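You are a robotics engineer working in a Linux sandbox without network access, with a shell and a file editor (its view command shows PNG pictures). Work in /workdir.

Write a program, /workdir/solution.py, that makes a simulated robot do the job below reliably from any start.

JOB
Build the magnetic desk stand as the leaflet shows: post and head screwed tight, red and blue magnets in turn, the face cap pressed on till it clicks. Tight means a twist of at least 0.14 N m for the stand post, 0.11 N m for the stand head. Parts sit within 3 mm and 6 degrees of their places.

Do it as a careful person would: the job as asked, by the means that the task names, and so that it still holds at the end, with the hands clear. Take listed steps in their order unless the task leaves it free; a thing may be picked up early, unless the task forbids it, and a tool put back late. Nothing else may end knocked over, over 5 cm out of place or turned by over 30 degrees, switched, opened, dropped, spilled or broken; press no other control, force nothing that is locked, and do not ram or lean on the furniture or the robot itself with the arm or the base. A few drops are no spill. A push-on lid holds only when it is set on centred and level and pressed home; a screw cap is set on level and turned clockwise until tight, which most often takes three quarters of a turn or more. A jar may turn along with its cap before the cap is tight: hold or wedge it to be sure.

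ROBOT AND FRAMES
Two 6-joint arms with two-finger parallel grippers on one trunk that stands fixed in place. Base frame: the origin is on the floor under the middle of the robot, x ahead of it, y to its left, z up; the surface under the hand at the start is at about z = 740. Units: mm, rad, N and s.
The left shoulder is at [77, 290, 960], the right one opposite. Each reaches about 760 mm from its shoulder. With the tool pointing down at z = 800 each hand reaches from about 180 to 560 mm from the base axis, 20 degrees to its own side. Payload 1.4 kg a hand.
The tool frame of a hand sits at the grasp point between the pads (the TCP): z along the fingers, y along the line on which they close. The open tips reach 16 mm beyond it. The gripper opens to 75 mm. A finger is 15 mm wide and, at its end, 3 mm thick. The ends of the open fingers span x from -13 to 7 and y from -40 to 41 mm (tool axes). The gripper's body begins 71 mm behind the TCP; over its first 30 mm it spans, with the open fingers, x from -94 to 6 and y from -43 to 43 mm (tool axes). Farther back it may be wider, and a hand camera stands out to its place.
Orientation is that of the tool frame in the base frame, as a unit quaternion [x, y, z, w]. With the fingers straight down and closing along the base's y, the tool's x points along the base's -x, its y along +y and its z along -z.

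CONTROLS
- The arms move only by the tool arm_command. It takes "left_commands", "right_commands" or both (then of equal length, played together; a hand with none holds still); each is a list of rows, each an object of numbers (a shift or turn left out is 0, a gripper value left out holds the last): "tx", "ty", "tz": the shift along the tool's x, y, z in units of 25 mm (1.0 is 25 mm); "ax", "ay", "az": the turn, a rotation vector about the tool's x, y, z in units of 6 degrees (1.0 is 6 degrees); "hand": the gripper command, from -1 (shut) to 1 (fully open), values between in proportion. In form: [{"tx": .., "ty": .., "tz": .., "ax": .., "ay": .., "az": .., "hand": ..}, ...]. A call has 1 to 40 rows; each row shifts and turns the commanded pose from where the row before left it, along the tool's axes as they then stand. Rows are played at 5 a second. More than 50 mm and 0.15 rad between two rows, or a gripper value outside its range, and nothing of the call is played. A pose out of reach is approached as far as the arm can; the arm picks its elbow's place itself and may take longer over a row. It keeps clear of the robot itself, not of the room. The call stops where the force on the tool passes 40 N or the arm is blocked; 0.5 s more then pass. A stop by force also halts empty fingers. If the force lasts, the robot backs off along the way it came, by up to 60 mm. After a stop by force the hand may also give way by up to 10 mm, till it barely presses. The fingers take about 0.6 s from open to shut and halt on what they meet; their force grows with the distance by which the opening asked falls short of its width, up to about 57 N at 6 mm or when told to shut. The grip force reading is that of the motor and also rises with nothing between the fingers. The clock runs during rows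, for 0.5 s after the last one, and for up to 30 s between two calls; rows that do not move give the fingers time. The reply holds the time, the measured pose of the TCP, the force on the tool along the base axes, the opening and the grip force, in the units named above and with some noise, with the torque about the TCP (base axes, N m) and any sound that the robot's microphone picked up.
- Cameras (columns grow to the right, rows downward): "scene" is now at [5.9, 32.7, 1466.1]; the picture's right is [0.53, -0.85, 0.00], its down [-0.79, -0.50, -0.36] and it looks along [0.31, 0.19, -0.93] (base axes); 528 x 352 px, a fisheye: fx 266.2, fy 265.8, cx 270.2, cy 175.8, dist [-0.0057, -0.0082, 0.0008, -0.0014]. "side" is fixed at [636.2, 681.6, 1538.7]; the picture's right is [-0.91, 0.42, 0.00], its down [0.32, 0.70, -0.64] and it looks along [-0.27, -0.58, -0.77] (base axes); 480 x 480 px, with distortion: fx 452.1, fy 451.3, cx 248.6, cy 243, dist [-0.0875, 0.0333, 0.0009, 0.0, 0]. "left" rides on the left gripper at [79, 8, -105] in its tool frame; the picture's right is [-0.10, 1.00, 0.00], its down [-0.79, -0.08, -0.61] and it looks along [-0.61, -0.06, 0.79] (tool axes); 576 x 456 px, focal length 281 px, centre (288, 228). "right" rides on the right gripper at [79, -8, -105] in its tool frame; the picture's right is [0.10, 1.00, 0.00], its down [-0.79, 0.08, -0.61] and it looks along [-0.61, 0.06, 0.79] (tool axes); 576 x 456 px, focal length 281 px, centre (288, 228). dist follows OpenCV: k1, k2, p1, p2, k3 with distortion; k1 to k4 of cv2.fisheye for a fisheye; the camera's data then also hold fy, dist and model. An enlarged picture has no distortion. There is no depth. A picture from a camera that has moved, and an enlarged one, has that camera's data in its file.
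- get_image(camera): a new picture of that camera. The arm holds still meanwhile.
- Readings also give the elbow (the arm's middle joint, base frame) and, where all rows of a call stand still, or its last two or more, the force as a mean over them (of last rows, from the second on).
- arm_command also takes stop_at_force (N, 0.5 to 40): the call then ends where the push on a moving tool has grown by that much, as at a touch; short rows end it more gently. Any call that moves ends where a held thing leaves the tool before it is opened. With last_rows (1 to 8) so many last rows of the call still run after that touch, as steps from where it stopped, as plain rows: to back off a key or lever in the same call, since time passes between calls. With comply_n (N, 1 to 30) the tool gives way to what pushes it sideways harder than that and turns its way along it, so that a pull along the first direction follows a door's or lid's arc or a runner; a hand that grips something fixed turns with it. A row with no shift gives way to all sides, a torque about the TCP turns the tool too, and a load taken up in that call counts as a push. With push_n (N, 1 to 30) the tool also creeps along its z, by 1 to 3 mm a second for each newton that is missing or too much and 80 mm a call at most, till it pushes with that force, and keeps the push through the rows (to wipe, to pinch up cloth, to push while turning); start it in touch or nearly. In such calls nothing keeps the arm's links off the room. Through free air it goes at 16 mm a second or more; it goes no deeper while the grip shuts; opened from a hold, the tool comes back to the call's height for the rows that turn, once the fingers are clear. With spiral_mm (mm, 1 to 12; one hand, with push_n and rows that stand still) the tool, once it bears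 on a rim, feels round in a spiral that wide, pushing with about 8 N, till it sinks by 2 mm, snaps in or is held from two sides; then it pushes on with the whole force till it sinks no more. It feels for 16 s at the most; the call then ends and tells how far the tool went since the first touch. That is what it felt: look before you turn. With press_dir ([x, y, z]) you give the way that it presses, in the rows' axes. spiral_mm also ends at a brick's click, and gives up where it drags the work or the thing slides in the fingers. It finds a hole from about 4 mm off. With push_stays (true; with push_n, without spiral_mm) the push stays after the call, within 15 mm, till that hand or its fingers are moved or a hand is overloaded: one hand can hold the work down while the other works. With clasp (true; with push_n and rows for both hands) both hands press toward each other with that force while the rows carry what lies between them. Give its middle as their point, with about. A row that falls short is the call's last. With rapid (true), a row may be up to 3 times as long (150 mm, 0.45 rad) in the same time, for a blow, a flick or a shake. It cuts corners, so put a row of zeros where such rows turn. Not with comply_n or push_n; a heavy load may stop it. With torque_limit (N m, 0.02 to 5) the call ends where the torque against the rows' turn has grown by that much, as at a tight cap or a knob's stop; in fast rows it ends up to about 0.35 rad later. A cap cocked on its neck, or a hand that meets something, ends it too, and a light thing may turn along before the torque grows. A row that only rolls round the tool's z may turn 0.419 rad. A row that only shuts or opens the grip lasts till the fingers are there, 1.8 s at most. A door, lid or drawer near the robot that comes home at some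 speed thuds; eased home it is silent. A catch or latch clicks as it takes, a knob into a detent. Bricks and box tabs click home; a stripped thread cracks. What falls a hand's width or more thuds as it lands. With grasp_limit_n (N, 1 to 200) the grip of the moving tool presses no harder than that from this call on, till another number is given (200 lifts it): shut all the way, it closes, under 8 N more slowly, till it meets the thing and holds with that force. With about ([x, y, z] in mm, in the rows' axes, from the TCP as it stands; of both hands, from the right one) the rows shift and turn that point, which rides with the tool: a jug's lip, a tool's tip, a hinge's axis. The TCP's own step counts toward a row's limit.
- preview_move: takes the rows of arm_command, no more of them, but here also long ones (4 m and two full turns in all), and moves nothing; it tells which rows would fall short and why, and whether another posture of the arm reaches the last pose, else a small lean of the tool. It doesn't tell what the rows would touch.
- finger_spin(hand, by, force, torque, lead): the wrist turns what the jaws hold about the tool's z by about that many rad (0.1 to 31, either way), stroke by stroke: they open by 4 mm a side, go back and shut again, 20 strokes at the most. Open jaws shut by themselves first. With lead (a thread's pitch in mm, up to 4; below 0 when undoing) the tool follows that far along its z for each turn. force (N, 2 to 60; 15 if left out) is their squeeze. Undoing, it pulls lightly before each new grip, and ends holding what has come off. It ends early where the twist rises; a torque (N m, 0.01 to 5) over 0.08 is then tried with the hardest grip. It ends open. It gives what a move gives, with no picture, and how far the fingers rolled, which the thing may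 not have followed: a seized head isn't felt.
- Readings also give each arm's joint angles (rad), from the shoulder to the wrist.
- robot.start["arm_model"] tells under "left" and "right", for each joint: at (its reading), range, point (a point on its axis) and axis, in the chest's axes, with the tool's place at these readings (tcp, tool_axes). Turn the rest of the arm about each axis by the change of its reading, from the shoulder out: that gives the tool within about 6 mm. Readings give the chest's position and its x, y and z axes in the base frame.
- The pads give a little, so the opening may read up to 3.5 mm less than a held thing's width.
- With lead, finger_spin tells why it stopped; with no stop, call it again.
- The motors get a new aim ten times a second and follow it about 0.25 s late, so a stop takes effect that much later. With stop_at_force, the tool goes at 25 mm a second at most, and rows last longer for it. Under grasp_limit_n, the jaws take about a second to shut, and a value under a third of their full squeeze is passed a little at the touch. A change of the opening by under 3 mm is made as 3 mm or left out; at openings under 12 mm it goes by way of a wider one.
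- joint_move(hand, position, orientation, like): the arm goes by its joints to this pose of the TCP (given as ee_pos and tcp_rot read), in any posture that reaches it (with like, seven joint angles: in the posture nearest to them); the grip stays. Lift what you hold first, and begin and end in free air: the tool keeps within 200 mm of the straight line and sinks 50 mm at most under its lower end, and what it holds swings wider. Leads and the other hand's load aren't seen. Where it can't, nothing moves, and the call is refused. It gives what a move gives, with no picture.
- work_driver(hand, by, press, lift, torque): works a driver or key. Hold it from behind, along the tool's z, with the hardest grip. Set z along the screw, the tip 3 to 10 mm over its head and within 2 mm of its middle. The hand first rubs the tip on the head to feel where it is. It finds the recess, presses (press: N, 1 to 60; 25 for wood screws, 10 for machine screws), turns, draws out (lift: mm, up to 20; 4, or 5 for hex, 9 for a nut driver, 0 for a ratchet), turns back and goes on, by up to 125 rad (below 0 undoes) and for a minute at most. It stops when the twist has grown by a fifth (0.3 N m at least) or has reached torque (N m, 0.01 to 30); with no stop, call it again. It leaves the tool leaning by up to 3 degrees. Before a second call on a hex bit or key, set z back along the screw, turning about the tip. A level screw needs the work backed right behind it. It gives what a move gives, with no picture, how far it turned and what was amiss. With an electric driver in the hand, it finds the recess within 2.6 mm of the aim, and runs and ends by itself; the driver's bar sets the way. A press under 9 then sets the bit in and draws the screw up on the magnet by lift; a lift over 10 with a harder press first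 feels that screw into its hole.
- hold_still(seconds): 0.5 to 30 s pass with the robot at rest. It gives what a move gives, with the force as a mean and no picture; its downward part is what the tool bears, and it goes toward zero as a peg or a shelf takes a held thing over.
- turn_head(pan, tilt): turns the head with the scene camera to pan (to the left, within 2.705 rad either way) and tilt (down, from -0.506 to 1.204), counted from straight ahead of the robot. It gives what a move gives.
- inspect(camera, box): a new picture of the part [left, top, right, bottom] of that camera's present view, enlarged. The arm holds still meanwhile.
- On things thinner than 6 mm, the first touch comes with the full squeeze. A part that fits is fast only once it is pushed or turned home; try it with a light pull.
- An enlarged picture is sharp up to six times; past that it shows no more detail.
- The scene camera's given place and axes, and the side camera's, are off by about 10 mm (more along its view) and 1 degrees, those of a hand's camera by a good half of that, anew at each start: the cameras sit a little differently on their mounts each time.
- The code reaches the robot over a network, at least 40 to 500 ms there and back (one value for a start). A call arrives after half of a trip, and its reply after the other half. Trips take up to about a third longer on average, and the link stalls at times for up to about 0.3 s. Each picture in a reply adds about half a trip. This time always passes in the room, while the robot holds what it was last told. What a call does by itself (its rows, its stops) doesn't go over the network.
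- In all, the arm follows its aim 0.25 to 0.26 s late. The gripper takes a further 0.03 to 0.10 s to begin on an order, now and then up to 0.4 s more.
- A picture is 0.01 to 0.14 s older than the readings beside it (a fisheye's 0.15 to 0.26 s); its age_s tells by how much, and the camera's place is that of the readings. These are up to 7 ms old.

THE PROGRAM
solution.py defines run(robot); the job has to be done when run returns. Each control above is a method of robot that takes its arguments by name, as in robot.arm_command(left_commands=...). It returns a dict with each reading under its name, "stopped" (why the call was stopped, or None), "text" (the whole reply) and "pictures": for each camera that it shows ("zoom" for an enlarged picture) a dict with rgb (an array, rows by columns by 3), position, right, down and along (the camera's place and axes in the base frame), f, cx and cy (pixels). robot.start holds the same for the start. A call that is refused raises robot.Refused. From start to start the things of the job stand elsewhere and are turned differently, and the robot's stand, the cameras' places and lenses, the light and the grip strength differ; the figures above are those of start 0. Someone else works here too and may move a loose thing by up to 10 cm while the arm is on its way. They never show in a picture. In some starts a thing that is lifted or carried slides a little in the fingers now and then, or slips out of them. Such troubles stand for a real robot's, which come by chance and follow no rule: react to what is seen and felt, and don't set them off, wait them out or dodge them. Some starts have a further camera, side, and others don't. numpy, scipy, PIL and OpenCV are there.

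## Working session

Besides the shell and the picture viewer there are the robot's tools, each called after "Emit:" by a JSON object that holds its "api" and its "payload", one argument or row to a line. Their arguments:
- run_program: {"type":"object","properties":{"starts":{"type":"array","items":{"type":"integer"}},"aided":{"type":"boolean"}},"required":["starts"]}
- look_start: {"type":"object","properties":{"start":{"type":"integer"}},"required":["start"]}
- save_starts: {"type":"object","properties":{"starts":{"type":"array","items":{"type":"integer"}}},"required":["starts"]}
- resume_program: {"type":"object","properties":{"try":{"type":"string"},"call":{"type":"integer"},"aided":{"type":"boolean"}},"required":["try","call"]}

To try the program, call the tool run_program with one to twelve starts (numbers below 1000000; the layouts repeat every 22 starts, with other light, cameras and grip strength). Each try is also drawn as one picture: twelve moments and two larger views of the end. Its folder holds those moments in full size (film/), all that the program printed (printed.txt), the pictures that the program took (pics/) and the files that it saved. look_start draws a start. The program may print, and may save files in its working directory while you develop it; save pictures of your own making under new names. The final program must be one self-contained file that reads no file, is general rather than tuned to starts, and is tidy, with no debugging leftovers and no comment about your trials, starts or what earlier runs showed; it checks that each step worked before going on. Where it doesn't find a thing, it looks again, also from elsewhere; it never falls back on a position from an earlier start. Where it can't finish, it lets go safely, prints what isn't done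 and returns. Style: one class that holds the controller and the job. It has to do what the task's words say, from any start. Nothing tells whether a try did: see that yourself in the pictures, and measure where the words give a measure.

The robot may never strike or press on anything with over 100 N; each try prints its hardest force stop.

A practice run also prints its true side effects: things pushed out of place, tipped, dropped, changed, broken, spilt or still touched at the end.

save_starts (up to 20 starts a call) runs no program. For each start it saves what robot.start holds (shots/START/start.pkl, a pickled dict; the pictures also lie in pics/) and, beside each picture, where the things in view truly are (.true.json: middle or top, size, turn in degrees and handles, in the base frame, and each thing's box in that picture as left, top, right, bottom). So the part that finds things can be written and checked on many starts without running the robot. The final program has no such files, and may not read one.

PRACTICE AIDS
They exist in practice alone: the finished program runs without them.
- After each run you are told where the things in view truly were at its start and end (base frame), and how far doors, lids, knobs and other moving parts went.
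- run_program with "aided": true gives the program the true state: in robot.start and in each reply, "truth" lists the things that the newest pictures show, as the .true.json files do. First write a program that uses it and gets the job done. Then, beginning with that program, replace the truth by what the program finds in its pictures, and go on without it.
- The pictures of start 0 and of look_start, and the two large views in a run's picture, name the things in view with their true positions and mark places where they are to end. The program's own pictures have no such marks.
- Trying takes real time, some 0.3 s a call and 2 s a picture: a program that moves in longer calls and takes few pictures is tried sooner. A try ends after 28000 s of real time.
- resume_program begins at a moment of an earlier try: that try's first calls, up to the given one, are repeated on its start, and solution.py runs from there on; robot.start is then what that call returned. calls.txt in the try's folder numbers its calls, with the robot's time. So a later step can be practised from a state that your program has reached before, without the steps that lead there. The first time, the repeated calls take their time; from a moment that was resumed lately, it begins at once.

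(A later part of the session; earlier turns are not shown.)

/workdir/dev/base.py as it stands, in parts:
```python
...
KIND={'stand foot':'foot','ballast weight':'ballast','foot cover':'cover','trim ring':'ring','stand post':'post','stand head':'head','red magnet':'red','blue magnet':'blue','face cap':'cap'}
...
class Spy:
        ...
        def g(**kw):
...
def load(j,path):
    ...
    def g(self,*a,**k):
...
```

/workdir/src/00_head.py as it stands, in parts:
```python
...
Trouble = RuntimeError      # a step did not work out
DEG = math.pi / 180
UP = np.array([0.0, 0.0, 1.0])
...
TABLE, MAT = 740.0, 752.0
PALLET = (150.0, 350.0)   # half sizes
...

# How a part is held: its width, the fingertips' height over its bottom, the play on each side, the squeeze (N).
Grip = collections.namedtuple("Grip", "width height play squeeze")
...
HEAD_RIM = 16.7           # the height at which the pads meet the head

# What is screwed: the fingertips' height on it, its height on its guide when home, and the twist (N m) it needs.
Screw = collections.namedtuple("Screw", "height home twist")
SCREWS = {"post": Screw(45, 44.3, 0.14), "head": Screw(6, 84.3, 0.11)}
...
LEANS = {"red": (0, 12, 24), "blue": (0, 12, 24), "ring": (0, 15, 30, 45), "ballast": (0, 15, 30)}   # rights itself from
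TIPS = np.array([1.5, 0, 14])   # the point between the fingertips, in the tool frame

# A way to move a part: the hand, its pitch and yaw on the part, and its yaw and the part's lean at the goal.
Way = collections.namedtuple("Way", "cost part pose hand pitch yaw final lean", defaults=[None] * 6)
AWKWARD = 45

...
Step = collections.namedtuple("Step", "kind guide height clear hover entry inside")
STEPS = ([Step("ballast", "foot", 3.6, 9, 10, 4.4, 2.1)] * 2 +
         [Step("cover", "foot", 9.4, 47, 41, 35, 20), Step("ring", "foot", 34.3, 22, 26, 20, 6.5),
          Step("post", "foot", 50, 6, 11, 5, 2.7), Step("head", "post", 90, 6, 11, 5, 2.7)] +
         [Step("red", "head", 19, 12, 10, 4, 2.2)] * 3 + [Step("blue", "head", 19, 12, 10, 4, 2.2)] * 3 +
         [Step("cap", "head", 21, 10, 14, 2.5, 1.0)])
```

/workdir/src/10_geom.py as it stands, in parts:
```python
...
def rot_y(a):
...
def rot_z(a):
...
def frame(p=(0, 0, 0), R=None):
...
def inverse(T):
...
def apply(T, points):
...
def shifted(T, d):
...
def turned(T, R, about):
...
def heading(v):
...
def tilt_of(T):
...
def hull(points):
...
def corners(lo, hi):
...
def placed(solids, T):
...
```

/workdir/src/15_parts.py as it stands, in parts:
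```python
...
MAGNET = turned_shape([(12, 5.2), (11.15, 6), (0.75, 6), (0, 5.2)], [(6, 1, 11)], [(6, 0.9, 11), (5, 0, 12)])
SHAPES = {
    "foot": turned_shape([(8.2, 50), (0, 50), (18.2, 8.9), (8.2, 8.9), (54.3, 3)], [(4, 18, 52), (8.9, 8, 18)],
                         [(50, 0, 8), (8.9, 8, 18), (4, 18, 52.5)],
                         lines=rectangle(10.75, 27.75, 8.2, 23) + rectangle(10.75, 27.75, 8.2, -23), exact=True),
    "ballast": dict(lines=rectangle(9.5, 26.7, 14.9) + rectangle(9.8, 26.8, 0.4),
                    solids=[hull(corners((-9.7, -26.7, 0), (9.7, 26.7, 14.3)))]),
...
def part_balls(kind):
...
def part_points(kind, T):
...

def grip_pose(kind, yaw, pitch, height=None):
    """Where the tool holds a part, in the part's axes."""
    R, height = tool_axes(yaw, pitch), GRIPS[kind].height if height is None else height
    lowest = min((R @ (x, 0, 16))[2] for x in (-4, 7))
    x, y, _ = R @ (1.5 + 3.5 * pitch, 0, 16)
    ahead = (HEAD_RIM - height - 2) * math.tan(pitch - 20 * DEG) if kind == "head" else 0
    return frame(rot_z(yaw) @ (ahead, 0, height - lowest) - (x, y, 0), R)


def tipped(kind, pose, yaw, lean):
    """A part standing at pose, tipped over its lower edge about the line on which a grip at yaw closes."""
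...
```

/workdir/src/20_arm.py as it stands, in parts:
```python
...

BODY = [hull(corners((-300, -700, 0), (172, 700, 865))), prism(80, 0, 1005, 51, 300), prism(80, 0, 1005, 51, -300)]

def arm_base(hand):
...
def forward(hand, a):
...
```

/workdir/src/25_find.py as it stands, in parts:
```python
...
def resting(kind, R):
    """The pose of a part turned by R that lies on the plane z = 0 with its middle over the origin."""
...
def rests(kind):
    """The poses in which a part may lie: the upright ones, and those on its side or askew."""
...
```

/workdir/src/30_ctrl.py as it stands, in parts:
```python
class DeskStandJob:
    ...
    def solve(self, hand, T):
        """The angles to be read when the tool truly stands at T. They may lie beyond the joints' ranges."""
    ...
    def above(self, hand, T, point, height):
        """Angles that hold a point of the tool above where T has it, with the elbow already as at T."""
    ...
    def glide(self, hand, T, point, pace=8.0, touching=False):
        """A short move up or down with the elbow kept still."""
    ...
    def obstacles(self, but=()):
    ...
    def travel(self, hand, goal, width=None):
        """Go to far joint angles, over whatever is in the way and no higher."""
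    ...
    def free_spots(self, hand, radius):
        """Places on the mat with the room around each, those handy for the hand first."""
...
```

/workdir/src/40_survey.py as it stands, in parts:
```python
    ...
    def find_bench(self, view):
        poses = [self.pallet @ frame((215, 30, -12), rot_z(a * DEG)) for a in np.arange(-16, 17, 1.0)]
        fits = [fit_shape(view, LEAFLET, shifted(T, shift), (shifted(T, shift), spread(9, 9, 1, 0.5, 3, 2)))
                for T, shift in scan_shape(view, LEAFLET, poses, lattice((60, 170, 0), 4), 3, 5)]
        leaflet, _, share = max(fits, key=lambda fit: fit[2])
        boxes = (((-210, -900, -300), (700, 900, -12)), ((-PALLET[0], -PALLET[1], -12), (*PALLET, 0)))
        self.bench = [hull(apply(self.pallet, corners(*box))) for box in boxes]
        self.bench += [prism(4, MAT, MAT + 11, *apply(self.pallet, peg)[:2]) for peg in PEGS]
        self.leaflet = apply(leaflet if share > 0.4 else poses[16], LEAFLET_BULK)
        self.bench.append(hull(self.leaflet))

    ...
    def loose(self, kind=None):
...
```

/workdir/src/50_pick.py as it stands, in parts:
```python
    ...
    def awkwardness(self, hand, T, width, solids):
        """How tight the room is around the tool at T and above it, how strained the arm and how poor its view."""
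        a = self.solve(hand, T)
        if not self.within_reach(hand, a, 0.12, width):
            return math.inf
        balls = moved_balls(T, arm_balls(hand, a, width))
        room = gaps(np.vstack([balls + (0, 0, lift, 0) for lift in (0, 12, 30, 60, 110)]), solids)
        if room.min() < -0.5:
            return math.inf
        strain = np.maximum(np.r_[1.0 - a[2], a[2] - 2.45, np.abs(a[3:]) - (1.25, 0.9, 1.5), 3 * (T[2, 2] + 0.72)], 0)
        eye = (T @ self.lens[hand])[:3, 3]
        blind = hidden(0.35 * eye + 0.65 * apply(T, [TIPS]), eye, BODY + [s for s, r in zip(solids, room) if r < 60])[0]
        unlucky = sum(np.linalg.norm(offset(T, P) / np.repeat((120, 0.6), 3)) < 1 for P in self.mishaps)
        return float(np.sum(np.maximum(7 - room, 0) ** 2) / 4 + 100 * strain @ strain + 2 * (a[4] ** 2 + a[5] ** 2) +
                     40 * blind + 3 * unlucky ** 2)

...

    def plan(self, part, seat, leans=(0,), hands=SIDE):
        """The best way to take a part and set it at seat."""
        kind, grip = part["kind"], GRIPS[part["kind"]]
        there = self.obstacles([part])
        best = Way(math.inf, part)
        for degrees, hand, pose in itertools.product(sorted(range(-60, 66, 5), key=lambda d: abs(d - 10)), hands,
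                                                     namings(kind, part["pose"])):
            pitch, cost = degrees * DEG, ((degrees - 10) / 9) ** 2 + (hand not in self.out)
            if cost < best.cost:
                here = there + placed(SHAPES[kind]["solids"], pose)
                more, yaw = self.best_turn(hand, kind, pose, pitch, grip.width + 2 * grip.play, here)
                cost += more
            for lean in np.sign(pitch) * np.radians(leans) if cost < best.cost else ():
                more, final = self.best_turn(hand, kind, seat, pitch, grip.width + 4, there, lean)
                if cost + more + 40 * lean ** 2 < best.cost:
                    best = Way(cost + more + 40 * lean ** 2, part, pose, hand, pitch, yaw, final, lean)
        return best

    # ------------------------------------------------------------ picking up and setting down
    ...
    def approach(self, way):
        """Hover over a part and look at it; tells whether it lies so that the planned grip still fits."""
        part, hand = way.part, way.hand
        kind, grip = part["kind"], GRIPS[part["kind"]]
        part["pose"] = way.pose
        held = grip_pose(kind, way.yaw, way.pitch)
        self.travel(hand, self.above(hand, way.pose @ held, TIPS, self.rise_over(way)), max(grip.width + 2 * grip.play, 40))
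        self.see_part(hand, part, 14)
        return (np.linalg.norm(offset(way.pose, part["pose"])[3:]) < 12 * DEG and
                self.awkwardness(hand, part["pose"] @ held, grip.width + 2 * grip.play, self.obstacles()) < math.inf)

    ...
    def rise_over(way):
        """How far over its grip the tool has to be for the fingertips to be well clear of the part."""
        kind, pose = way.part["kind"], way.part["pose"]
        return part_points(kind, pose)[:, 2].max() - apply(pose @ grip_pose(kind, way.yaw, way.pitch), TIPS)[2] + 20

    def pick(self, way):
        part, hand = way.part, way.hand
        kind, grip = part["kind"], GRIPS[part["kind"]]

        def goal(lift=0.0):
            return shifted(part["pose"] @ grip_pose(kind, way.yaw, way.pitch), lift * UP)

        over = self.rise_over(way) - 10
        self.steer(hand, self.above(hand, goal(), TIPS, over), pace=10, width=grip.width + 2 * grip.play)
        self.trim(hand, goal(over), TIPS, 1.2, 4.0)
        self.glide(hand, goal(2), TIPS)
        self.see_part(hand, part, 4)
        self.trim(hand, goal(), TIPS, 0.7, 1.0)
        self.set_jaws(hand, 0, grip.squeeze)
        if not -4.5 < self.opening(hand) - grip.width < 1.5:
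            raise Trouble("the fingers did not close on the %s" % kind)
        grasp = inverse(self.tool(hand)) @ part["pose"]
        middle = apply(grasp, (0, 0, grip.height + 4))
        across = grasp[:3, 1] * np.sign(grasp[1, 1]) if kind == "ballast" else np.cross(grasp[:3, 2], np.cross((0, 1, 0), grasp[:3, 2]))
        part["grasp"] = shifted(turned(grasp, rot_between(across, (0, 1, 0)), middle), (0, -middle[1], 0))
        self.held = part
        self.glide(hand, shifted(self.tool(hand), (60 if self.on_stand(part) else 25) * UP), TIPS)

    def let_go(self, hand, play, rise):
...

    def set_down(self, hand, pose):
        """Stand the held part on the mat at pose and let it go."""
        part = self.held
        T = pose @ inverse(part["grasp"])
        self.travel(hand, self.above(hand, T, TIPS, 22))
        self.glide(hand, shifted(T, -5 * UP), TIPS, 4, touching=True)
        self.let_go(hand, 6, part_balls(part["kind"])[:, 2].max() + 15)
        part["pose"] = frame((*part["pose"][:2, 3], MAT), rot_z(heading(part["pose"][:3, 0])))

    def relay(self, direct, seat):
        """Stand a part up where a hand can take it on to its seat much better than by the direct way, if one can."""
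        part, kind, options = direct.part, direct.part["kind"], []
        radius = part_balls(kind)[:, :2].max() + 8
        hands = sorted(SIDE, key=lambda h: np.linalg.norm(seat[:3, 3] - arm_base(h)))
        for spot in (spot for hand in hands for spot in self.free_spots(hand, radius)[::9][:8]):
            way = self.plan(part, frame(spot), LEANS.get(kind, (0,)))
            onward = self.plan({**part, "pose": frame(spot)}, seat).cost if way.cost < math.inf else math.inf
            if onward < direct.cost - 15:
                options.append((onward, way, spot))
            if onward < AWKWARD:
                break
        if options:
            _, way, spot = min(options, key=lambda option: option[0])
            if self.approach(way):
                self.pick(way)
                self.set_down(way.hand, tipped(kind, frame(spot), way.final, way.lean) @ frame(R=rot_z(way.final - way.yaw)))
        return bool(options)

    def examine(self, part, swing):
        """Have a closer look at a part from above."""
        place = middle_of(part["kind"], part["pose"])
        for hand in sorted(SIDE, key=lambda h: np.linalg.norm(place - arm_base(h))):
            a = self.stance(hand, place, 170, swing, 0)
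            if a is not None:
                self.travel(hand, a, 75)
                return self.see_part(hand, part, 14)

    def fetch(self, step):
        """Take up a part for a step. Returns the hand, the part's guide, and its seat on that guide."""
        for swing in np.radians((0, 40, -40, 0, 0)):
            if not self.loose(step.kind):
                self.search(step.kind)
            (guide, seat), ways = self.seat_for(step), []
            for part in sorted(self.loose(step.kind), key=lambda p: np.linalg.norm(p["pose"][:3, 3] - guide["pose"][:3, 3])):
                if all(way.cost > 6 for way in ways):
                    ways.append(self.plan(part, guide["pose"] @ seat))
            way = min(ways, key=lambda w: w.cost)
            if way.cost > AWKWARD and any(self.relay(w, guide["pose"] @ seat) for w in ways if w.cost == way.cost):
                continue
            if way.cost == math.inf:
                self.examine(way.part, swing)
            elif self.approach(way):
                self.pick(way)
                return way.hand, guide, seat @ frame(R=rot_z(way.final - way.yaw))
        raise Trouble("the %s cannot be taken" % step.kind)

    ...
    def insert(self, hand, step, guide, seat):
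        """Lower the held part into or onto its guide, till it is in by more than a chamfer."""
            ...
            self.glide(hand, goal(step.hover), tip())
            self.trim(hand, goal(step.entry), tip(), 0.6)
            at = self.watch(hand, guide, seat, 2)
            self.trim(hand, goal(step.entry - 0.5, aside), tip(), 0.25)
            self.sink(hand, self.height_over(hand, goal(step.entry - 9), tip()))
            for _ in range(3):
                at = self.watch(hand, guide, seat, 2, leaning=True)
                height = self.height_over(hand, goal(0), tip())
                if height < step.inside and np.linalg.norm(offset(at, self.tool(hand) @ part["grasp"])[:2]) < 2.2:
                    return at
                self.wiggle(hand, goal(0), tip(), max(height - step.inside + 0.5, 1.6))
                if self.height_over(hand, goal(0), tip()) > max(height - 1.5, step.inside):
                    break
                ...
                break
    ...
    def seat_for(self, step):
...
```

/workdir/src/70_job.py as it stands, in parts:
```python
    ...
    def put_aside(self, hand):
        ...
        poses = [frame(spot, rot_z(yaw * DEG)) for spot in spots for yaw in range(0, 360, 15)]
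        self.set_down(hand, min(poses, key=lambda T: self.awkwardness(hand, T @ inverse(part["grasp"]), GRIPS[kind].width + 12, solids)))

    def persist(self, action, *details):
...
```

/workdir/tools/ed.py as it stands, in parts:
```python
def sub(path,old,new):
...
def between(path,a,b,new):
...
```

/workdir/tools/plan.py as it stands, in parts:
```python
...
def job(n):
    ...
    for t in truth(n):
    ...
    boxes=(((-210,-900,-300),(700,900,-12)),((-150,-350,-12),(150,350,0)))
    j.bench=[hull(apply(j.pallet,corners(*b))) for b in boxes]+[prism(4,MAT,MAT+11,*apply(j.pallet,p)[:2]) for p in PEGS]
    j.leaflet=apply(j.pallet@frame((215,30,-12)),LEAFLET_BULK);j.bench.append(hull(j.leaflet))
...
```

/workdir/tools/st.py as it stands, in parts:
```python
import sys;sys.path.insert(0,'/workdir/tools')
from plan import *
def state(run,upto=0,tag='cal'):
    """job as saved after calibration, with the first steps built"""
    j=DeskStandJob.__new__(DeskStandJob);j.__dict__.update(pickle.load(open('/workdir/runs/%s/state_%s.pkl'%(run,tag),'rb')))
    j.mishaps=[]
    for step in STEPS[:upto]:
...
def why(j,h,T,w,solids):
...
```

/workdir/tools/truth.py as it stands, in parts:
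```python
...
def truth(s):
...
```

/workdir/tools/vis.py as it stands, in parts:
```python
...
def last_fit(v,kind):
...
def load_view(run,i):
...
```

View /workdir/v/m.png

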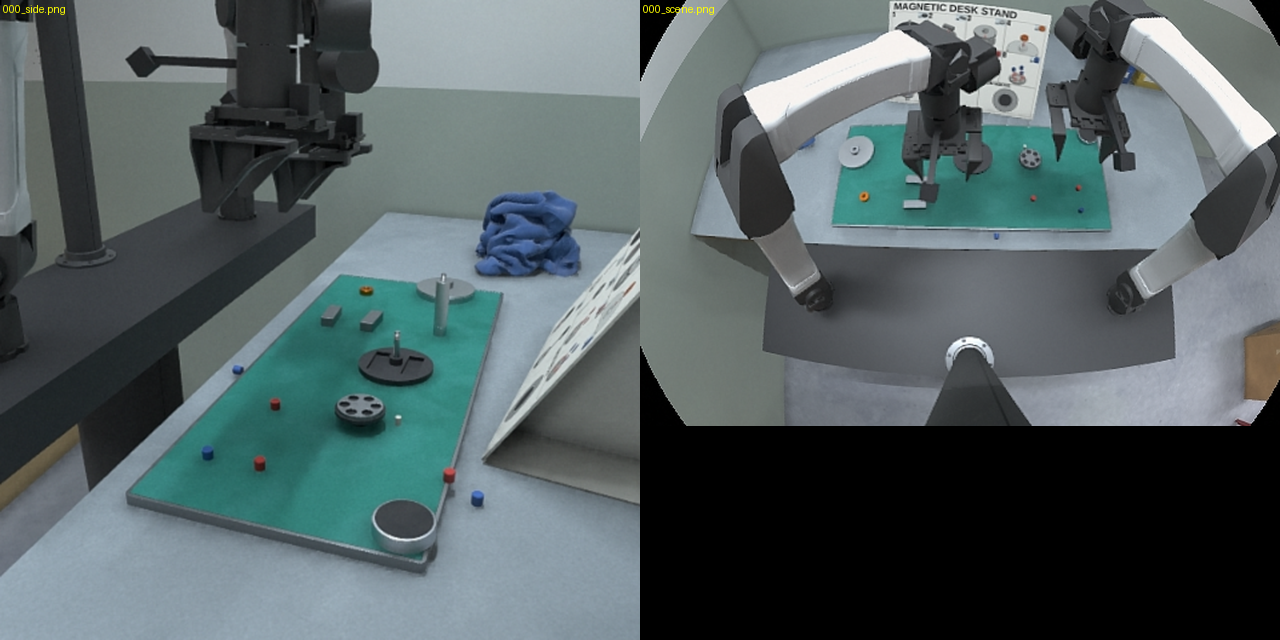

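```bash
cd /workdir && cat tools/ed.py && cp -r src /tmp/src_035 && cat > /tmp/e.py <<'E'
import sys;sys.path.insert(0,'/workdir/tools')
from ed import *
H='src/00_head.py';P='src/50_pick.py'
s=open(H).read()
a=s.index('# How a part is held');b=s.index('# What is screwed')
s=s[:a]+'''# How a part is held: its width, the heights over its bottom of the fingertips and of the middle of what they can
# hold, the play on each side, and the squeeze (N).
Grip = collections.namedtuple("Grip", "width height middle play squeeze")
GRIPS = {"ballast": Grip(54, 6, 7.4, 7, 40), "cover": Grip(25, 15.5, 19, 8, 40), "ring": Grip(24, 2.5, 5, 7, 30),
         "post": Grip(20, 45, 50, 8, 40), "head": Grip(59, 9, 16.7, 7, 40), "red": Grip(12, 5, 6, 5, 25),
         "blue": Grip(12, 6.5, 6, 5, 25), "cap": Grip(59, 4, 7, 7, 25)}

'''+s[b:]
a=s.index('# A way to move a part');b=s.index('AWKWARD =')
s=s[:a]+'''# A way to move a part from its pose: the hand, the tool's pose on the part, where it is let go and where it then rests.
Way = collections.namedtuple("Way", "cost part pose hand hold goal rest", defaults=[None] * 5)
'''+s[b:]
s=s.replace('Step("blue", "head", 19, 12, 10, 4, 2.2)','Step("blue", "head", 19, 12, 10, 4, 2.6)')
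open(H,'w').write(s)
sub('src/15_parts.py','(HEAD_RIM - height - 2)','(GRIPS[kind].middle - height - 2)')
sub(P,'''                    best = Way(cost + more + 40 * lean ** 2, part, pose, hand, pitch, yaw, final, lean)
        return best
''','''                    turn = frame(R=rot_z(final - yaw))
                    best = Way(cost + more + 40 * lean ** 2, part, pose, hand, grip_pose(kind, yaw, pitch),
                               tipped(kind, seat, final, lean) @ turn, seat @ turn)
        return best

    def plan_relay(self, part, seat):
        """The best way to stand a part up on the mat, rated by the harder of that and of taking it on to its seat."""
        kind, best = part["kind"], Way(math.inf, part)
        hands = sorted(SIDE, key=lambda h: np.linalg.norm(seat[:3, 3] - arm_base(h)))
        for spot in (spot for hand in hands for spot in self.free_spots(hand, span_of(kind) + 8)[::9][:8]):
            way = self.plan(part, frame(spot), LEANS.get(kind, (0,)))
            if way.cost - 25 < best.cost:       # it takes less skill than putting a part in
                cost = max(way.cost - 25, self.plan({**part, "pose": way.rest}, seat).cost)
                best = way._replace(cost=cost) if cost < best.cost else best
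            if best.cost < AWKWARD:
                break
        return best

    def plan_shift(self, part):
        """The best way to lift a part that has fallen over as it lies, and lay it down where it can be stood up."""
        kind, grip, pose = part["kind"], GRIPS[part["kind"]], part["pose"]
        middle, solids = apply(pose, (0, 0, grip.middle)), self.obstacles()
        level = frame(middle - grip.middle * UP, rot_z(heading(pose[:3, 2])))
        tools = [level @ grip_pose(kind, yaw * DEG, pitch * DEG, min(grip.height, grip.middle - 3.5))
                 for yaw in range(0, 360, 90 if SHAPES[kind] is MAGNET else 180) for pitch in range(-40, 45, 5)]
        cost, hand, T = min(((self.awkwardness(hand, T, grip.width + 2 * grip.play, solids), hand, T)
                             for hand in SIDE for T in tools), key=lambda option: option[0])
        hold, under, best = inverse(pose) @ T, np.r_[middle[:2], part_points(kind, pose)[:, 2].min()], Way(math.inf, part)
        for spot, turn in itertools.product(self.free_spots(hand, span_of(kind) + 30)[::9][:4], (0, 45, -45, 90, -90)):
            goal = shifted(turned(pose, rot_z(turn * DEG), middle), spot - under)
            both = cost + self.awkwardness(hand, goal @ hold, grip.width + 12, solids)
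            if max(both - 25, AWKWARD) < best.cost:
                both = max(both, self.plan({**part, "pose": goal}, frame(spot), LEANS.get(kind, (0,))).cost)
                best = Way(both - 25, part, pose, hand, hold, goal, goal) if both - 25 < best.cost else best
        return best

    def detour(self, direct, seat):
        """A way over the mat that is much less awkward than the direct way to a seat, or None."""
        way = self.plan_relay(direct.part, seat)
        if way.cost > AWKWARD and tilt_of(direct.part["pose"]) > 25 * DEG:
            way = min(way, self.plan_shift(direct.part), key=lambda w: w.cost)
        return way if way.cost < direct.cost - 15 else None
''')
sub(P,'leans=(0,), hands=SIDE):','leans=(0,)):')
sub(P,'abs(d - 10)), hands,','abs(d - 10)), SIDE,')
sub(P,'''        held = grip_pose(kind, way.yaw, way.pitch)
        self.travel(hand, self.above(hand, way.pose @ held,''','''        self.travel(hand, self.above(hand, way.pose @ way.hold,''')
sub(P,'part["pose"] @ held, grip','part["pose"] @ way.hold, grip')
sub(P,'pose @ grip_pose(kind, way.yaw, way.pitch), TIPS)','pose @ way.hold, TIPS)')
sub(P,'part["pose"] @ grip_pose(kind, way.yaw, way.pitch), lift','part["pose"] @ way.hold, lift')
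sub(P,'apply(grasp, (0, 0, grip.height + 4))','apply(grasp, (0, 0, grip.middle))')
s=open(P).read()
a=s.index('    def set_down');b=s.index('    def examine')
s=s[:a]+'''    def set_down(self, hand, goal, rest):
        """Put the held part on the mat at goal and let it go, to come to rest."""
        part = self.held
        T = goal @ inverse(part["grasp"])
        self.travel(hand, self.above(hand, T, TIPS, 22))
        self.glide(hand, shifted(T, -5 * UP), TIPS, 4, touching=True)
        self.let_go(hand, 6, np.ptp(part_points(part["kind"], goal)[:, 2]) + 15)
        part["pose"] = shifted(rest, (part["pose"] - goal)[:3, 3] * (1, 1, 0))

'''+s[b:]
a=s.index('            if way.cost > AWKWARD and any');b=s.index('        raise Trouble("the %s cannot be taken"')
s=s[:a]+'''            detours = (self.detour(w, guide["pose"] @ seat) for w in ways if w.cost == way.cost > AWKWARD)
            detour = next(filter(None, detours), None)
            if detour:
                if self.approach(detour):
                    self.pick(detour)
                    self.set_down(detour.hand, detour.goal, detour.rest)
            elif way.cost == math.inf:
                self.examine(way.part, swing)
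            elif self.approach(way):
                self.pick(way)
                return way.hand, guide, inverse(guide["pose"]) @ way.goal
'''+s[b:]
s=s.replace('np.radians((0, 40, -40, 0, 0))','np.radians((0, 40, -40, 0, 0, 0))')
s=s.replace('[:2]) < 2.2:','[:2]) < step.inside + 1:')
open(P,'w').write(s)
sub('src/15_parts.py','''def grip_pose(''','''def span_of(kind):
    return part_balls(kind)[:, :2].max()


def grip_pose(''')
sub('src/70_job.py','part_balls(kind)[:, :2].max() + 8','span_of(kind) + 8')
sub('src/70_job.py','''        self.set_down(hand, min(poses, key=lambda T: self.awkwardness(hand, T @ inverse(part["grasp"]), GRIPS[kind].width + 12, solids)))
''','''        goal = min(poses, key=lambda T: self.awkwardness(hand, T @ inverse(part["grasp"]), GRIPS[kind].width + 12, solids))
        self.set_down(hand, goal, goal)
''')
sub('src/20_arm.py','''BODY = [''','''PLATFORM = hull(corners((-150, -500, 785), (152, 500, 850)))
BODY = [''')
sub('src/40_survey.py','self.bench = [hull(apply(self.pallet, corners(*box))) for box in boxes]','self.bench = [PLATFORM] + [hull(apply(self.pallet, corners(*box))) for box in boxes]')
sub(P,'eye, BODY + [s for s, r in zip(solids, room) if r < 60])[0]','eye, BODY + [s for s, r in zip(solids, room) if r < 60])[0]')
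sub('tools/plan.py','j.bench=[hull(','j.bench=[PLATFORM]+[hull(')
sub('tools/st.py','j.mishaps=[]','j.mishaps=[];j.bench=[PLATFORM]+j.bench[-5:]')
E
python3 /tmp/e.py && cat > tools/odd.py <<'E'
import sys;sys.path.insert(0,'/workdir/tools')
from st import *
def desc(j,w):
    if w is None or w.hand is None:return 'None'
    f=lambda T:'%s y%d p%d c%s'%(T[:2,3].astype(int),heading(np.cross(T[:3,1],UP))/DEG,math.degrees(math.atan2(np.cross(T[:3,1],UP)@T[:3,2],-T[2,2])),why(j,w.hand,T,GRIPS[w.part['kind']].width+10,j.obstacles([w.part])))
    return 'c%.0f %s: %s -> %s'%(w.cost,w.hand,f(w.pose@w.hold),f(w.goal@w.hold))
def trial(j,p,tag=''):
    step=next(s for s in STEPS if s.kind==p['kind']);g,seat=j.seat_for(step);seat=g['pose']@seat
    print('==',tag,p['kind'],p['pose'][:3,3].round(),'tilt %d'%(tilt_of(p['pose'])/DEG))
    for k in range(4):
        t=time.time();w=j.plan(p,seat);print('  direct',desc(j,w))
        d=w.cost>AWKWARD and j.detour(w,seat)
        if not d:break
        print('  detour',desc(j,d),'%.0fs'%(time.time()-t),flush=True);p['pose']=d.rest
if __name__=='__main__':
    j=state('035_start2',5);p=j.loose('head')[0];p['pose']=last_fit(load_view('035_start2',71),'head');trial(j,p,2)
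    for run,upto in(('035_start5',8),('035_start14',11),('034_start6',8),('034_start6',11),('034_start12',11)):
        j=state(run,upto);trial(j,j.loose(STEPS[upto].kind)[0],run)
E
timeout 550 python3 tools/odd.py
```

```text
def sub(path,old,new):
    s=open(path).read()
    assert s.count(old)==1,(path,s.count(old),old)
    open(path,'w').write(s.replace(old,new))
def between(path,a,b,new):
    s=open(path).read()
    i=s.index(a);j=s.index(b,i) if b else len(s)
    open(path,'w').write(s[:i]+new+s[j:])
== 2 head [236.  92. 743.] tilt 36
  direct None
  detour c-23 left: [227  93] y-9 p-14 c1 -> [459 373] y-9 p-14 c0 7s
  direct c1 left: [452 374] y-3 p41 c0 -> [439 114] y-39 p4 c0
== 035_start5 red [223. 133. 746.] tilt 90
  direct None
  detour c31 right: [232 132] y0 p-9 c19 -> [375 -73] y0 p-9 c5 18s
  direct c67 left: [358 -73] y0 p49 c21 -> [445  71] y69 p-40 c14
  detour c31 left: [358 -73] y0 p49 c21 -> [457 362] y-50 p-28 c1 3s
  direct c11 left: [453 366] y9 p10 c1 -> [441  62] y-30 p9 c9
== 035_start14 blue [237. -67. 746.] tilt 90
  direct None
== 034_start6 red [369. 142. 746.] tilt 90
  direct c80 left: [362 142] y0 p44 c15 -> [560  64] y-139 p-45 c25
  detour c33 left: [362 142] y0 p44 c15 -> [458 361] y-59 p-33 c1 3s
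  direct c16 left: [450 365] y10 p29 c1 -> [563  73] y-19 p30 c9
== 034_start6 blue [383.  26. 746.] tilt 90
  direct None
== 034_start12 blue [337. -17. 746.] tilt 90
  direct c171 right: [330 -16] y0 p29 c10 -> [554 -61] y-80 p-59 cX
  detour c33 left: [327 -16] y0 p49 c20 -> [393 -97] y-150 p-40 c5 4s
  direct c25 right: [397 -94] y29 p29 c0 -> [547 -51] y29 p29 c16
```

```bash
cd /workdir && cat > /tmp/a.py <<'E'
import sys;sys.path.insert(0,'/workdir/tools')
from odd import *
for run in('035_start14','034_start6'):
    j=state(run,11);p=j.loose('blue')[0];print(p['pose'],j.pallet[:3,3])
    print(desc(j,j.plan_shift(p)))
    g,seat=j.seat_for(STEPS[11]);seat=g['pose']@seat
    print(desc(j,j.plan({**p,'pose':frame(j.free_spots('left',14)[0])},seat)))
    kind='blue';grip=GRIPS[kind];pose=p['pose'];middle=apply(pose,(0,0,6));level = frame(middle - grip.middle * UP, rot_z(heading(pose[:3, 2])))
    for h in SIDE:
        for yaw in range(0,360,90):print(h,yaw,' '.join('%3s'%why(j,h,level @ grip_pose(kind, yaw * DEG, pitch * DEG,2.5),22,j.obstacles()) for pitch in range(-40,45,5)))
E
python3 /tmp/a.py
```

```text
[[  0.    -0.99   0.17 237.45]
 [ -0.     0.17   0.99 -67.5 ]
 [ -1.    -0.    -0.   745.88]
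 [  0.     0.     0.     1.  ]] [401.45  -3.73 752.  ]
None
c26 left: [457 296] y0 p20 c0 -> [448 -17] y-19 p19 cX
left 0  j5  j5  j5  j5  j5  j5  j5  j5  j5  j5  j5  j5  j5  j5  j5  j3  j3
left 90   B   B  j5  j5  j5  j5  j5  j5  j5  j5  j5  j5  j5  j5  j5  j5  j3
left 180  j2  j2  j2  j3   B   B   B   B   B   B   B   B   B   X   X   X   X
left 270  j2  j3  j3   X   X   X   X   B   B   B   B   B   B   B   B   B   B
right 0   X   X   X   X   X   X   X   X   X   X   B   B   B   B   B  j2  j2
right 90   B   B   B   B   B   B   B   B   B   B  j5  j5  j5  j5  j5  j5  j5
right 180  j2  j2  j2  j2  j2  j2  j5  j5  j5  j5  j5  j5  j5  j5  j5  j5  j5
right 270   X   X   X   X   X   X   X   B   B   B   B   B   B   B   B   B   B
[[ -0.    -0.99  -0.17 382.79]
 [ -0.    -0.17   0.99  25.57]
 [ -1.     0.    -0.   745.88]
 [  0.     0.     0.     1.  ]] [535.87  86.98 752.  ]
None
c33 left: [449 366] y0 p35 c0 -> [579  71] y0 p35 c27
left 0  j5  j5  j5  j5  j5  j5  j5  j5  j5  j5  j5  j5  j5  j5  j5  j3  j3
left 90  j5  j5  j5  j5  j5  j5  j5  j5  j5  j5  j5  j5  j5  j5  j5  j3  j3
left 180  j2  j2  j2  j2   X   X   X   X   X   X   X   X   X   X   X   X   X
left 270  j2  j2  j2  j3   X   X   X   X   X   X   X   X   X   X   X   X   X
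right 0  j2  j2  j2  j2  j2  j2  j2   X   X   X   X   X   X   X   X   X   X
right 90  j5  j5  j5  j5  j5  j5  j5  j5  j5  j5  j5  j5  j3  j2  j2  j2  j2
right 180  j5  j5  j5  j5  j5  j5  j5  j5  j5  j5  j5  j5  j5  j3  j2  j2  j2
right 270  j2  j2  j2  j2  j2  j2  j2  j2   X   X   X   X   X   X   X   X   X
```

```bash
cd /workdir && cat > /tmp/e.py <<'E'
import sys;sys.path.insert(0,'/workdir/tools')
from ed import *
P='src/50_pick.py'
between(P,'        tools = [level @','        hold, under, best','''        cost, hand, T = math.inf, "left", level
        for slide, yaw, pitch, side in itertools.product((0, -3, 3, -6), range(0, 360, 90 if SHAPES[kind] is MAGNET else 180),
                                                         range(-40, 45, 5), SIDE):
            tool = level @ frame(R=rot_z(yaw * DEG)) @ shifted(grip_pose(kind, 0, pitch * DEG, height), (slide, 0, 0))
            cost, hand, T = min((cost, hand, T), (slide ** 2 / 3 + self.awkwardness(side, tool, width, solids), side, tool),
                                key=lambda option: option[0])
''')
sub(P,'''        level = frame(middle - grip.middle * UP, rot_z(heading(pose[:3, 2])))
''','''        level = frame(middle - grip.middle * UP, rot_z(heading(pose[:3, 2])))
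        height, width = min(grip.height, grip.middle - 3.5), grip.width + 2 * grip.play
''')
sub(P,'goal @ hold, grip.width + 12, solids)','goal @ hold, width, solids)')
s=open('tools/odd.py').read()
s=s[:s.index("if __name__")]+'''
CAL=[pickle.load(open(f,'rb')) for f in sorted(glob.glob('/workdir/runs/03[4-9]*/state_cal.pkl'))]
CALN=[int(f.split('start')[1].split('/')[0]) for f in sorted(glob.glob('/workdir/runs/03[4-9]*/state_cal.pkl'))]
def oddjob(n,c,kind):
    j=job(n);j.errors=CAL[c]['errors'];j.lens=CAL[c]['lens']
    d=CAL[c]['pallet'][:3,3]-job(CALN[c]%22).pallet[:3,3]
    T=[t for t in truth(n) if t['name'] in KIND]
    for p,t in zip(j.parts,T):
        k=p['kind'];ctr=np.array(t['centre'])
        if 80<t['tilt']<100:p['pose']=shifted(resting(k,rot_z((t['yaw']-90)*DEG)@rot_y(90*DEG)),(*ctr[:2],TABLE))
        elif 5<t['tilt']<80:
            o=(ctr-j.pallet[:3,3])[:2]/PALLET;a=heading(o*(np.abs(o)==np.abs(o).max()))
            p['pose']=shifted(resting(k,rot_z(a)@rot_y(t['tilt']*DEG)),(*ctr[:2],TABLE))
        p['pose']=shifted(p['pose'],d)
    j.pallet=shifted(j.pallet,d);j.bench=j.bench[:1]+placed(j.bench[1:],frame(d))
    for step in STEPS:
        p=min(j.loose(step.kind),key=lambda p:tilt_of(p['pose']))
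        if step.kind==kind and (tilt_of(p['pose'])>.1 or len(j.loose(kind))==1):return j,p
        g,seat=j.seat_for(step);p['built']=True;p['pose']=shifted(g['pose']@seat,-5.7*UP*(step.kind in SCREWS))@frame(R=rot_z(c*17*DEG*(step.kind=='head')))
if __name__=='__main__':
    for a in sys.argv[2:]:
        n,kind=a.split(':')
        for c in eval(sys.argv[1]):trial(*oddjob(int(n),c,kind),'%s cal%d'%(n,c))
'''
s=s.replace("print('  direct',desc(j,w))","w.cost<AWKWARD or 1").replace("if not d:break","if not d:print('  direct',desc(j,w),flush=True);break")
open('tools/odd.py','w').write(s)
E
python3 /tmp/e.py; (timeout 570 python3 tools/odd.py '(0,2,4,6,8)' 14:blue 2:head > /tmp/o1.txt &  timeout 570 python3 tools/odd.py '(1,3,5,7,9)' 15:blue 5:red > /tmp/o2.txt; wait); cat /tmp/o1.txt /tmp/o2.txt
```

```text
== 14 cal0 blue [236. -43. 746.] tilt 90
  detour c29 left: [240 -43] y-1 p-15 c15 -> [464 294] y-1 p-15 c5 22s
  detour c31 left: [451 294] y-1 p45 c13 -> [304   8] y-109 p-32 c2 5s
  direct c21 right: [304  12] y50 p19 c0 -> [452  -2] y29 p20 c16
== 14 cal2 blue [232. -91. 746.] tilt 90
  detour c30 right: [238 -90] y-1 p-10 c17 -> [ 462 -252] y-1 p-10 c5 16s
  detour c29 right: [ 446 -252] y-1 p50 c18 -> [315  14] y130 p-40 c2 5s
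  direct c21 right: [320   4] y49 p20 c0 -> [456 -43] y64 p20 c16
== 14 cal4 blue [216. -71. 746.] tilt 90
  detour c9 right: [225 -71] y-1 p-10 c20 -> [288  29] y44 p-10 c6 14s
  detour c27 left: [297  38] y44 p-45 c15 -> [ 440 -206] y-50 p45 c0 3s
  direct c27 right: [ 441 -213] y9 p25 c0 -> [443 -14] y88 p25 c20
== 14 cal6 blue [231. -62. 746.] tilt 90
  detour c28 left: [238 -61] y-1 p-10 c18 -> [462 296] y-1 p-10 c5 15s
  detour c30 left: [446 296] y-1 p50 c20 -> [315 -11] y-130 p-40 c2 5s
  direct c20 left: [319  -1] y-40 p19 c0 -> [452  10] y-47 p20 c16
== 14 cal8 blue [205. -62. 746.] tilt 90
  detour c27 left: [210 -61] y-1 p-20 c21 -> [455 236] y44 p-20 c6 24s
  detour c27 left: [443 224] y-136 p-45 c35 -> [289 -17] y-50 p45 c0 9s
  direct c20 left: [293 -21] y-50 p19 c0 -> [416  14] y-13 p19 c16
== 2 cal0 head [244.  94. 746.] tilt 37
  detour c22 right: [228  94] y8 p-8 c5 -> [344 -24] y-30 p-45 c2 5s
  direct c0 left: [345 -24] y-50 p9 c0 -> [444 115] y-30 p9 c0
== 2 cal2 head [240.  47. 746.] tilt 37
  detour c36 left: [222  47] y0 p-12 c2 -> [461 302] y90 p-50 c13 2s
  direct c0 left: [460 307] y0 p10 c0 -> [440  68] y-30 p10 c0
== 2 cal4 head [224.  67. 746.] tilt 37
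  detour c-22 left: [214  66] y0 p-25 c1 -> [446 366] y-44 p-25 c1 13s
  direct c3 left: [441 371] y-45 p41 c3 -> [424  87] y-30 p5 c0
== 2 cal6 head [239.  76. 746.] tilt 37
  detour c44 left: [222  77] y-8 p-13 c9 -> [461 331] y90 p-49 c13 1s
  direct c0 left: [459 335] y9 p10 c0 -> [439  97] y-30 p10 c0
== 2 cal8 head [213.  76. 746.] tilt 37
  detour c-22 left: [204  76] y0 p-25 c1 -> [455 355] y-44 p-25 c1 13s
  direct c3 left: [450 360] y-45 p41 c2 -> [414  96] y-30 p5 c0
== 15 cal1 blue [ 220. -210.  746.] tilt 90
  direct None
== 15 cal3 blue [ 231. -186.  746.] tilt 90
  direct None
== 15 cal5 blue [ 220. -210.  746.] tilt 90
  direct None
== 15 cal7 blue [ 231. -186.  746.] tilt 90
  direct None
== 15 cal9 blue [ 225. -203.  746.] tilt 90
  detour c10 right: [ 228 -203] y-5 p-10 c16 -> [290  15] y39 p-10 c5 12s
  detour c21 left: [305  27] y39 p-45 c15 -> [444 218] y-10 p44 c0 3s
  direct c21 left: [449 217] y-10 p19 c0 -> [428  14] y3 p19 c17
== 5 cal1 red [218. 125. 746.] tilt 90
  detour c29 left: [223 125] y4 p-19 c19 -> [467 299] y4 p-19 c8 14s
  detour c29 left: [454 298] y4 p45 c12 -> [273 -40] y0 p-32 c1 3s
  direct c11 left: [267 -40] y-59 p10 c1 -> [423  22] y-33 p9 c9
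== 5 cal3 red [229. 149. 746.] tilt 90
  detour c30 left: [234 149] y4 p-19 c20 -> [458 323] y4 p-19 c5 18s
  detour c32 left: [446 322] y4 p45 c14 -> [285 -35] y10 p-32 c2 4s
  direct c11 left: [279 -36] y-80 p10 c1 -> [445  46] y-39 p10 c9
== 5 cal5 red [218. 125. 746.] tilt 90
  detour c29 left: [223 125] y4 p-19 c19 -> [467 299] y4 p-19 c8 23s
  detour c29 left: [454 298] y4 p45 c12 -> [274 -40] y0 p-32 c1 5s
  direct c11 left: [267 -39] y-59 p10 c1 -> [442  29] y-35 p10 c9
== 5 cal7 red [229. 149. 746.] tilt 90
  detour c30 left: [235 149] y4 p-19 c20 -> [459 323] y4 p-19 c5 22s
  detour c31 left: [446 322] y4 p45 c13 -> [285 -35] y10 p-32 c2 5s
  direct c11 left: [279 -36] y-80 p10 c1 -> [456  63] y-41 p10 c9
== 5 cal9 red [223. 132. 746.] tilt 90
  detour c30 right: [229 132] y4 p-9 c19 -> [373 -73] y4 p-9 c5 24s
  detour c32 left: [358 -74] y4 p50 c21 -> [455 362] y-50 p-28 c1 5s
  direct c11 left: [451 366] y9 p10 c1 -> [447  57] y-37 p9 c9
```

```bash
cd /workdir && cat > /tmp/a.py <<'E'
import sys;sys.path.insert(0,'/workdir/tools')
from odd import *
for c in (1,3):
    j,p=oddjob(15,c,'blue')
    kind='blue';grip=GRIPS[kind];pose=p['pose'];middle=apply(pose,(0,0,6));level = frame(middle - grip.middle * UP, rot_z(heading(pose[:3, 2])))
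    print(middle,j.pallet[:3,3],[(q['kind'],q['pose'][:2,3]) for q in j.loose()])
    for h in SIDE:
      a=j.solve(h,level @ grip_pose(kind, 0,-.3,2.5));print(h,a,forward(h,a)[:3,3]-j.tool(h,a)[:3,3])
      for sl in(0,-6):
        for yaw in (0,20,-20,90,270):print(h,sl,yaw,' '.join('%3s'%why(j,h,level @ frame(R=rot_z(yaw*DEG))@shifted(grip_pose(kind, 0, pitch * DEG,2.5),(sl,0,0)),22,j.obstacles()) for pitch in range(-40,45,5)))
E
python3 /tmp/a.py
```

```text
[ 225.84 -210.63  745.88] [387.84 -10.63 752.  ] [('blue', array([ 219.86, -210.1 ])), ('cap', array([ 506.84, -300.63]))]
left [-1.14  1.52  0.23  1.46 -0.23 -0.99] [-10.97  -8.15   4.74]
left 0 0  j2  j2  j2  j2  j2  j2  j2  j2  j2  j2   B   B   B   B   B   B   B
left 0 20  j2  j2  j2  j2  j2  j2  j2  j2  j2   B   B   B   B  j2  j2  j2  j2
left 0 -20  j2  j2  j2  j2  j2  j2  j2  j2  j2  j2   B   B   B   B   B   B   B
left 0 90  j5  j5  j5  j5  j5  j5  j5  j5  j5  j5  j5  j2  j2  j2  j2  j2  j2
left 0 270  j2  j2  j2  j2  j2  j2  j2  j2  j2  j2   B   B   B   B   B   B   B
left -6 0  j2  j2  j2  j2  j2  j2  j2  j2  j2  j2   B   B   B   B   B   B   B
left -6 20  j2  j2  j2  j2  j2  j2  j2  j2  j2   B   B   B   B  j2  j2  j2  j2
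left -6 -20  j2  j2  j2  j2  j2  j2  j2  j2  j2  j2   B   B   B   B   B   B   B
left -6 90  j5  j5  j5  j5  j5  j5  j5  j5  j5  j5  j2  j2  j2  j2  j2  j2  j2
left -6 270  j2  j2  j2  j2  j2  j2  j2  j2  j2  j2   B   B   B   B   B   B   B
right [0.37 0.51 2.3  0.53 0.11 0.43] [ 1.63 17.04 -5.  ]
right 0 0   X   X   X   X   B   B   B   B   B  j2  j2  j2  j2  j2  j2  j2  j2
right 0 20   X   X   X   X   B   B   B   B   B   B  j2  j2  j2  j2  j2  j2  j2
right 0 -20   X   X   X   X   B   B   B   B   B  j2  j2  j2  j2  j2  j2  j2  j2
right 0 90   X   X   X   X   X   X   X   X   X  j2  j2  j2  j2  j2  j2  j2  j2
right 0 270  j2  j2  j2  j2  j2  j2  j2  j2  j2  j2  j2  j2  j5  j5  j5  j5  j5
right -6 0   X   X   X   X   B   B   B   B   B  j2  j2  j2  j2  j2  j2  j2  j2
right -6 20   X   X   X   X   B   B   B   B   B  j2  j2  j2  j2  j2  j2  j2  j2
right -6 -20   X   X   X   X   B   B   B   B   B  j2  j2  j2  j2  j2  j2  j2  j2
right -6 90   X   X   X   X   X   X   X   X   X  j2  j2  j2  j2  j2  j2  j2  j2
right -6 270  j2  j2  j2  j2  j2  j2  j2  j2  j2  j2  j2  j2  j5  j5  j5  j5  j5
[ 237.26 -186.8   745.88] [399.26  13.2  752.  ] [('blue', array([ 231.29, -186.27])), ('cap', array([ 518.26, -276.8 ]))]
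left [-1.12  1.53  0.23  1.45 -0.26 -1.11] [-22.84 -31.41   0.74]
left 0 0  j2  j2  j2  j2  j2  j2  j2  j2  j2  j2   B   B   B   B   B   B   B
left 0 20  j2  j2  j2  j2  j2  j2  j2   B   B   B   B   B   B   B   B  j2  j2
left 0 -20  j2  j2  j2  j2  j2  j2  j2  j2  j2  j2   B   B   B   B   B   B   B
left 0 90  j5  j5  j5  j5  j5  j5  j5  j5  j5  j5  j5  j2  j2  j2  j2  j2  j2
left 0 270  j2  j2  j2  j2  j2  j2  j2  j2  j2  j2   B   B   B   B   B   B   B
left -6 0  j2  j2  j2  j2  j2  j2  j2  j2  j2   B   B   B   B   B   B   B   B
left -6 20  j2  j2  j2  j2  j2  j2  j2   B   B   B   B   B   B   B   B  j2  j2
left -6 -20  j2  j2  j2  j2  j2  j2  j2  j2  j2  j2   B   B   B   B   B   B   B
left -6 90  j5  j5  j5  j5  j5  j5  j5  j5  j5  j5  j5  j2  j2  j2  j2  j2  j2
left -6 270  j2  j2  j2  j2  j2  j2  j2  j2  j2  j2   B   B   B   B   B   B   B
right [0.37 0.55 2.24 0.62 0.07 0.43] [-10.32 -12.33  -1.77]
right 0 0   X   X   X   X   X   B   B   B   B   B  j2  j2  j2  j2  j2  j2  j2
right 0 20   X   X   X   X   X   X   B   B   B   B  j2  j2  j2  j2  j2  j2  j2
right 0 -20   X   X   X   X   X   B   B   B   B   B  j2  j2  j2  j2  j2  j2  j2
right 0 90   X   X   X   X   X   X   X   X   X   X  j2  j2  j2  j2  j2  j2  j2
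right 0 270  j2  j2  j2  j2  j2  j2  j2  j2  j2  j2  j2  j5  j5  j5  j5  j5  j5
right -6 0   X   X   X   X   X   B   B   B   B   B  j2  j2  j2  j2  j2  j2  j2
right -6 20   X   X   X   X   X   X   B   B   B   B  j2  j2  j2  j2  j2  j2  j2
right -6 -20   X   X   X   X   X   B   B   B   B   B  j2  j2  j2  j2  j2  j2  j2
right -6 90   X   X   X   X   X   X   X   X   X   X  j2  j2  j2  j2  j2  j2  j2
right -6 270  j2  j2  j2  j2  j2  j2  j2  j2  j2  j2  j2  j5  j5  j5  j5  j5  j5
```

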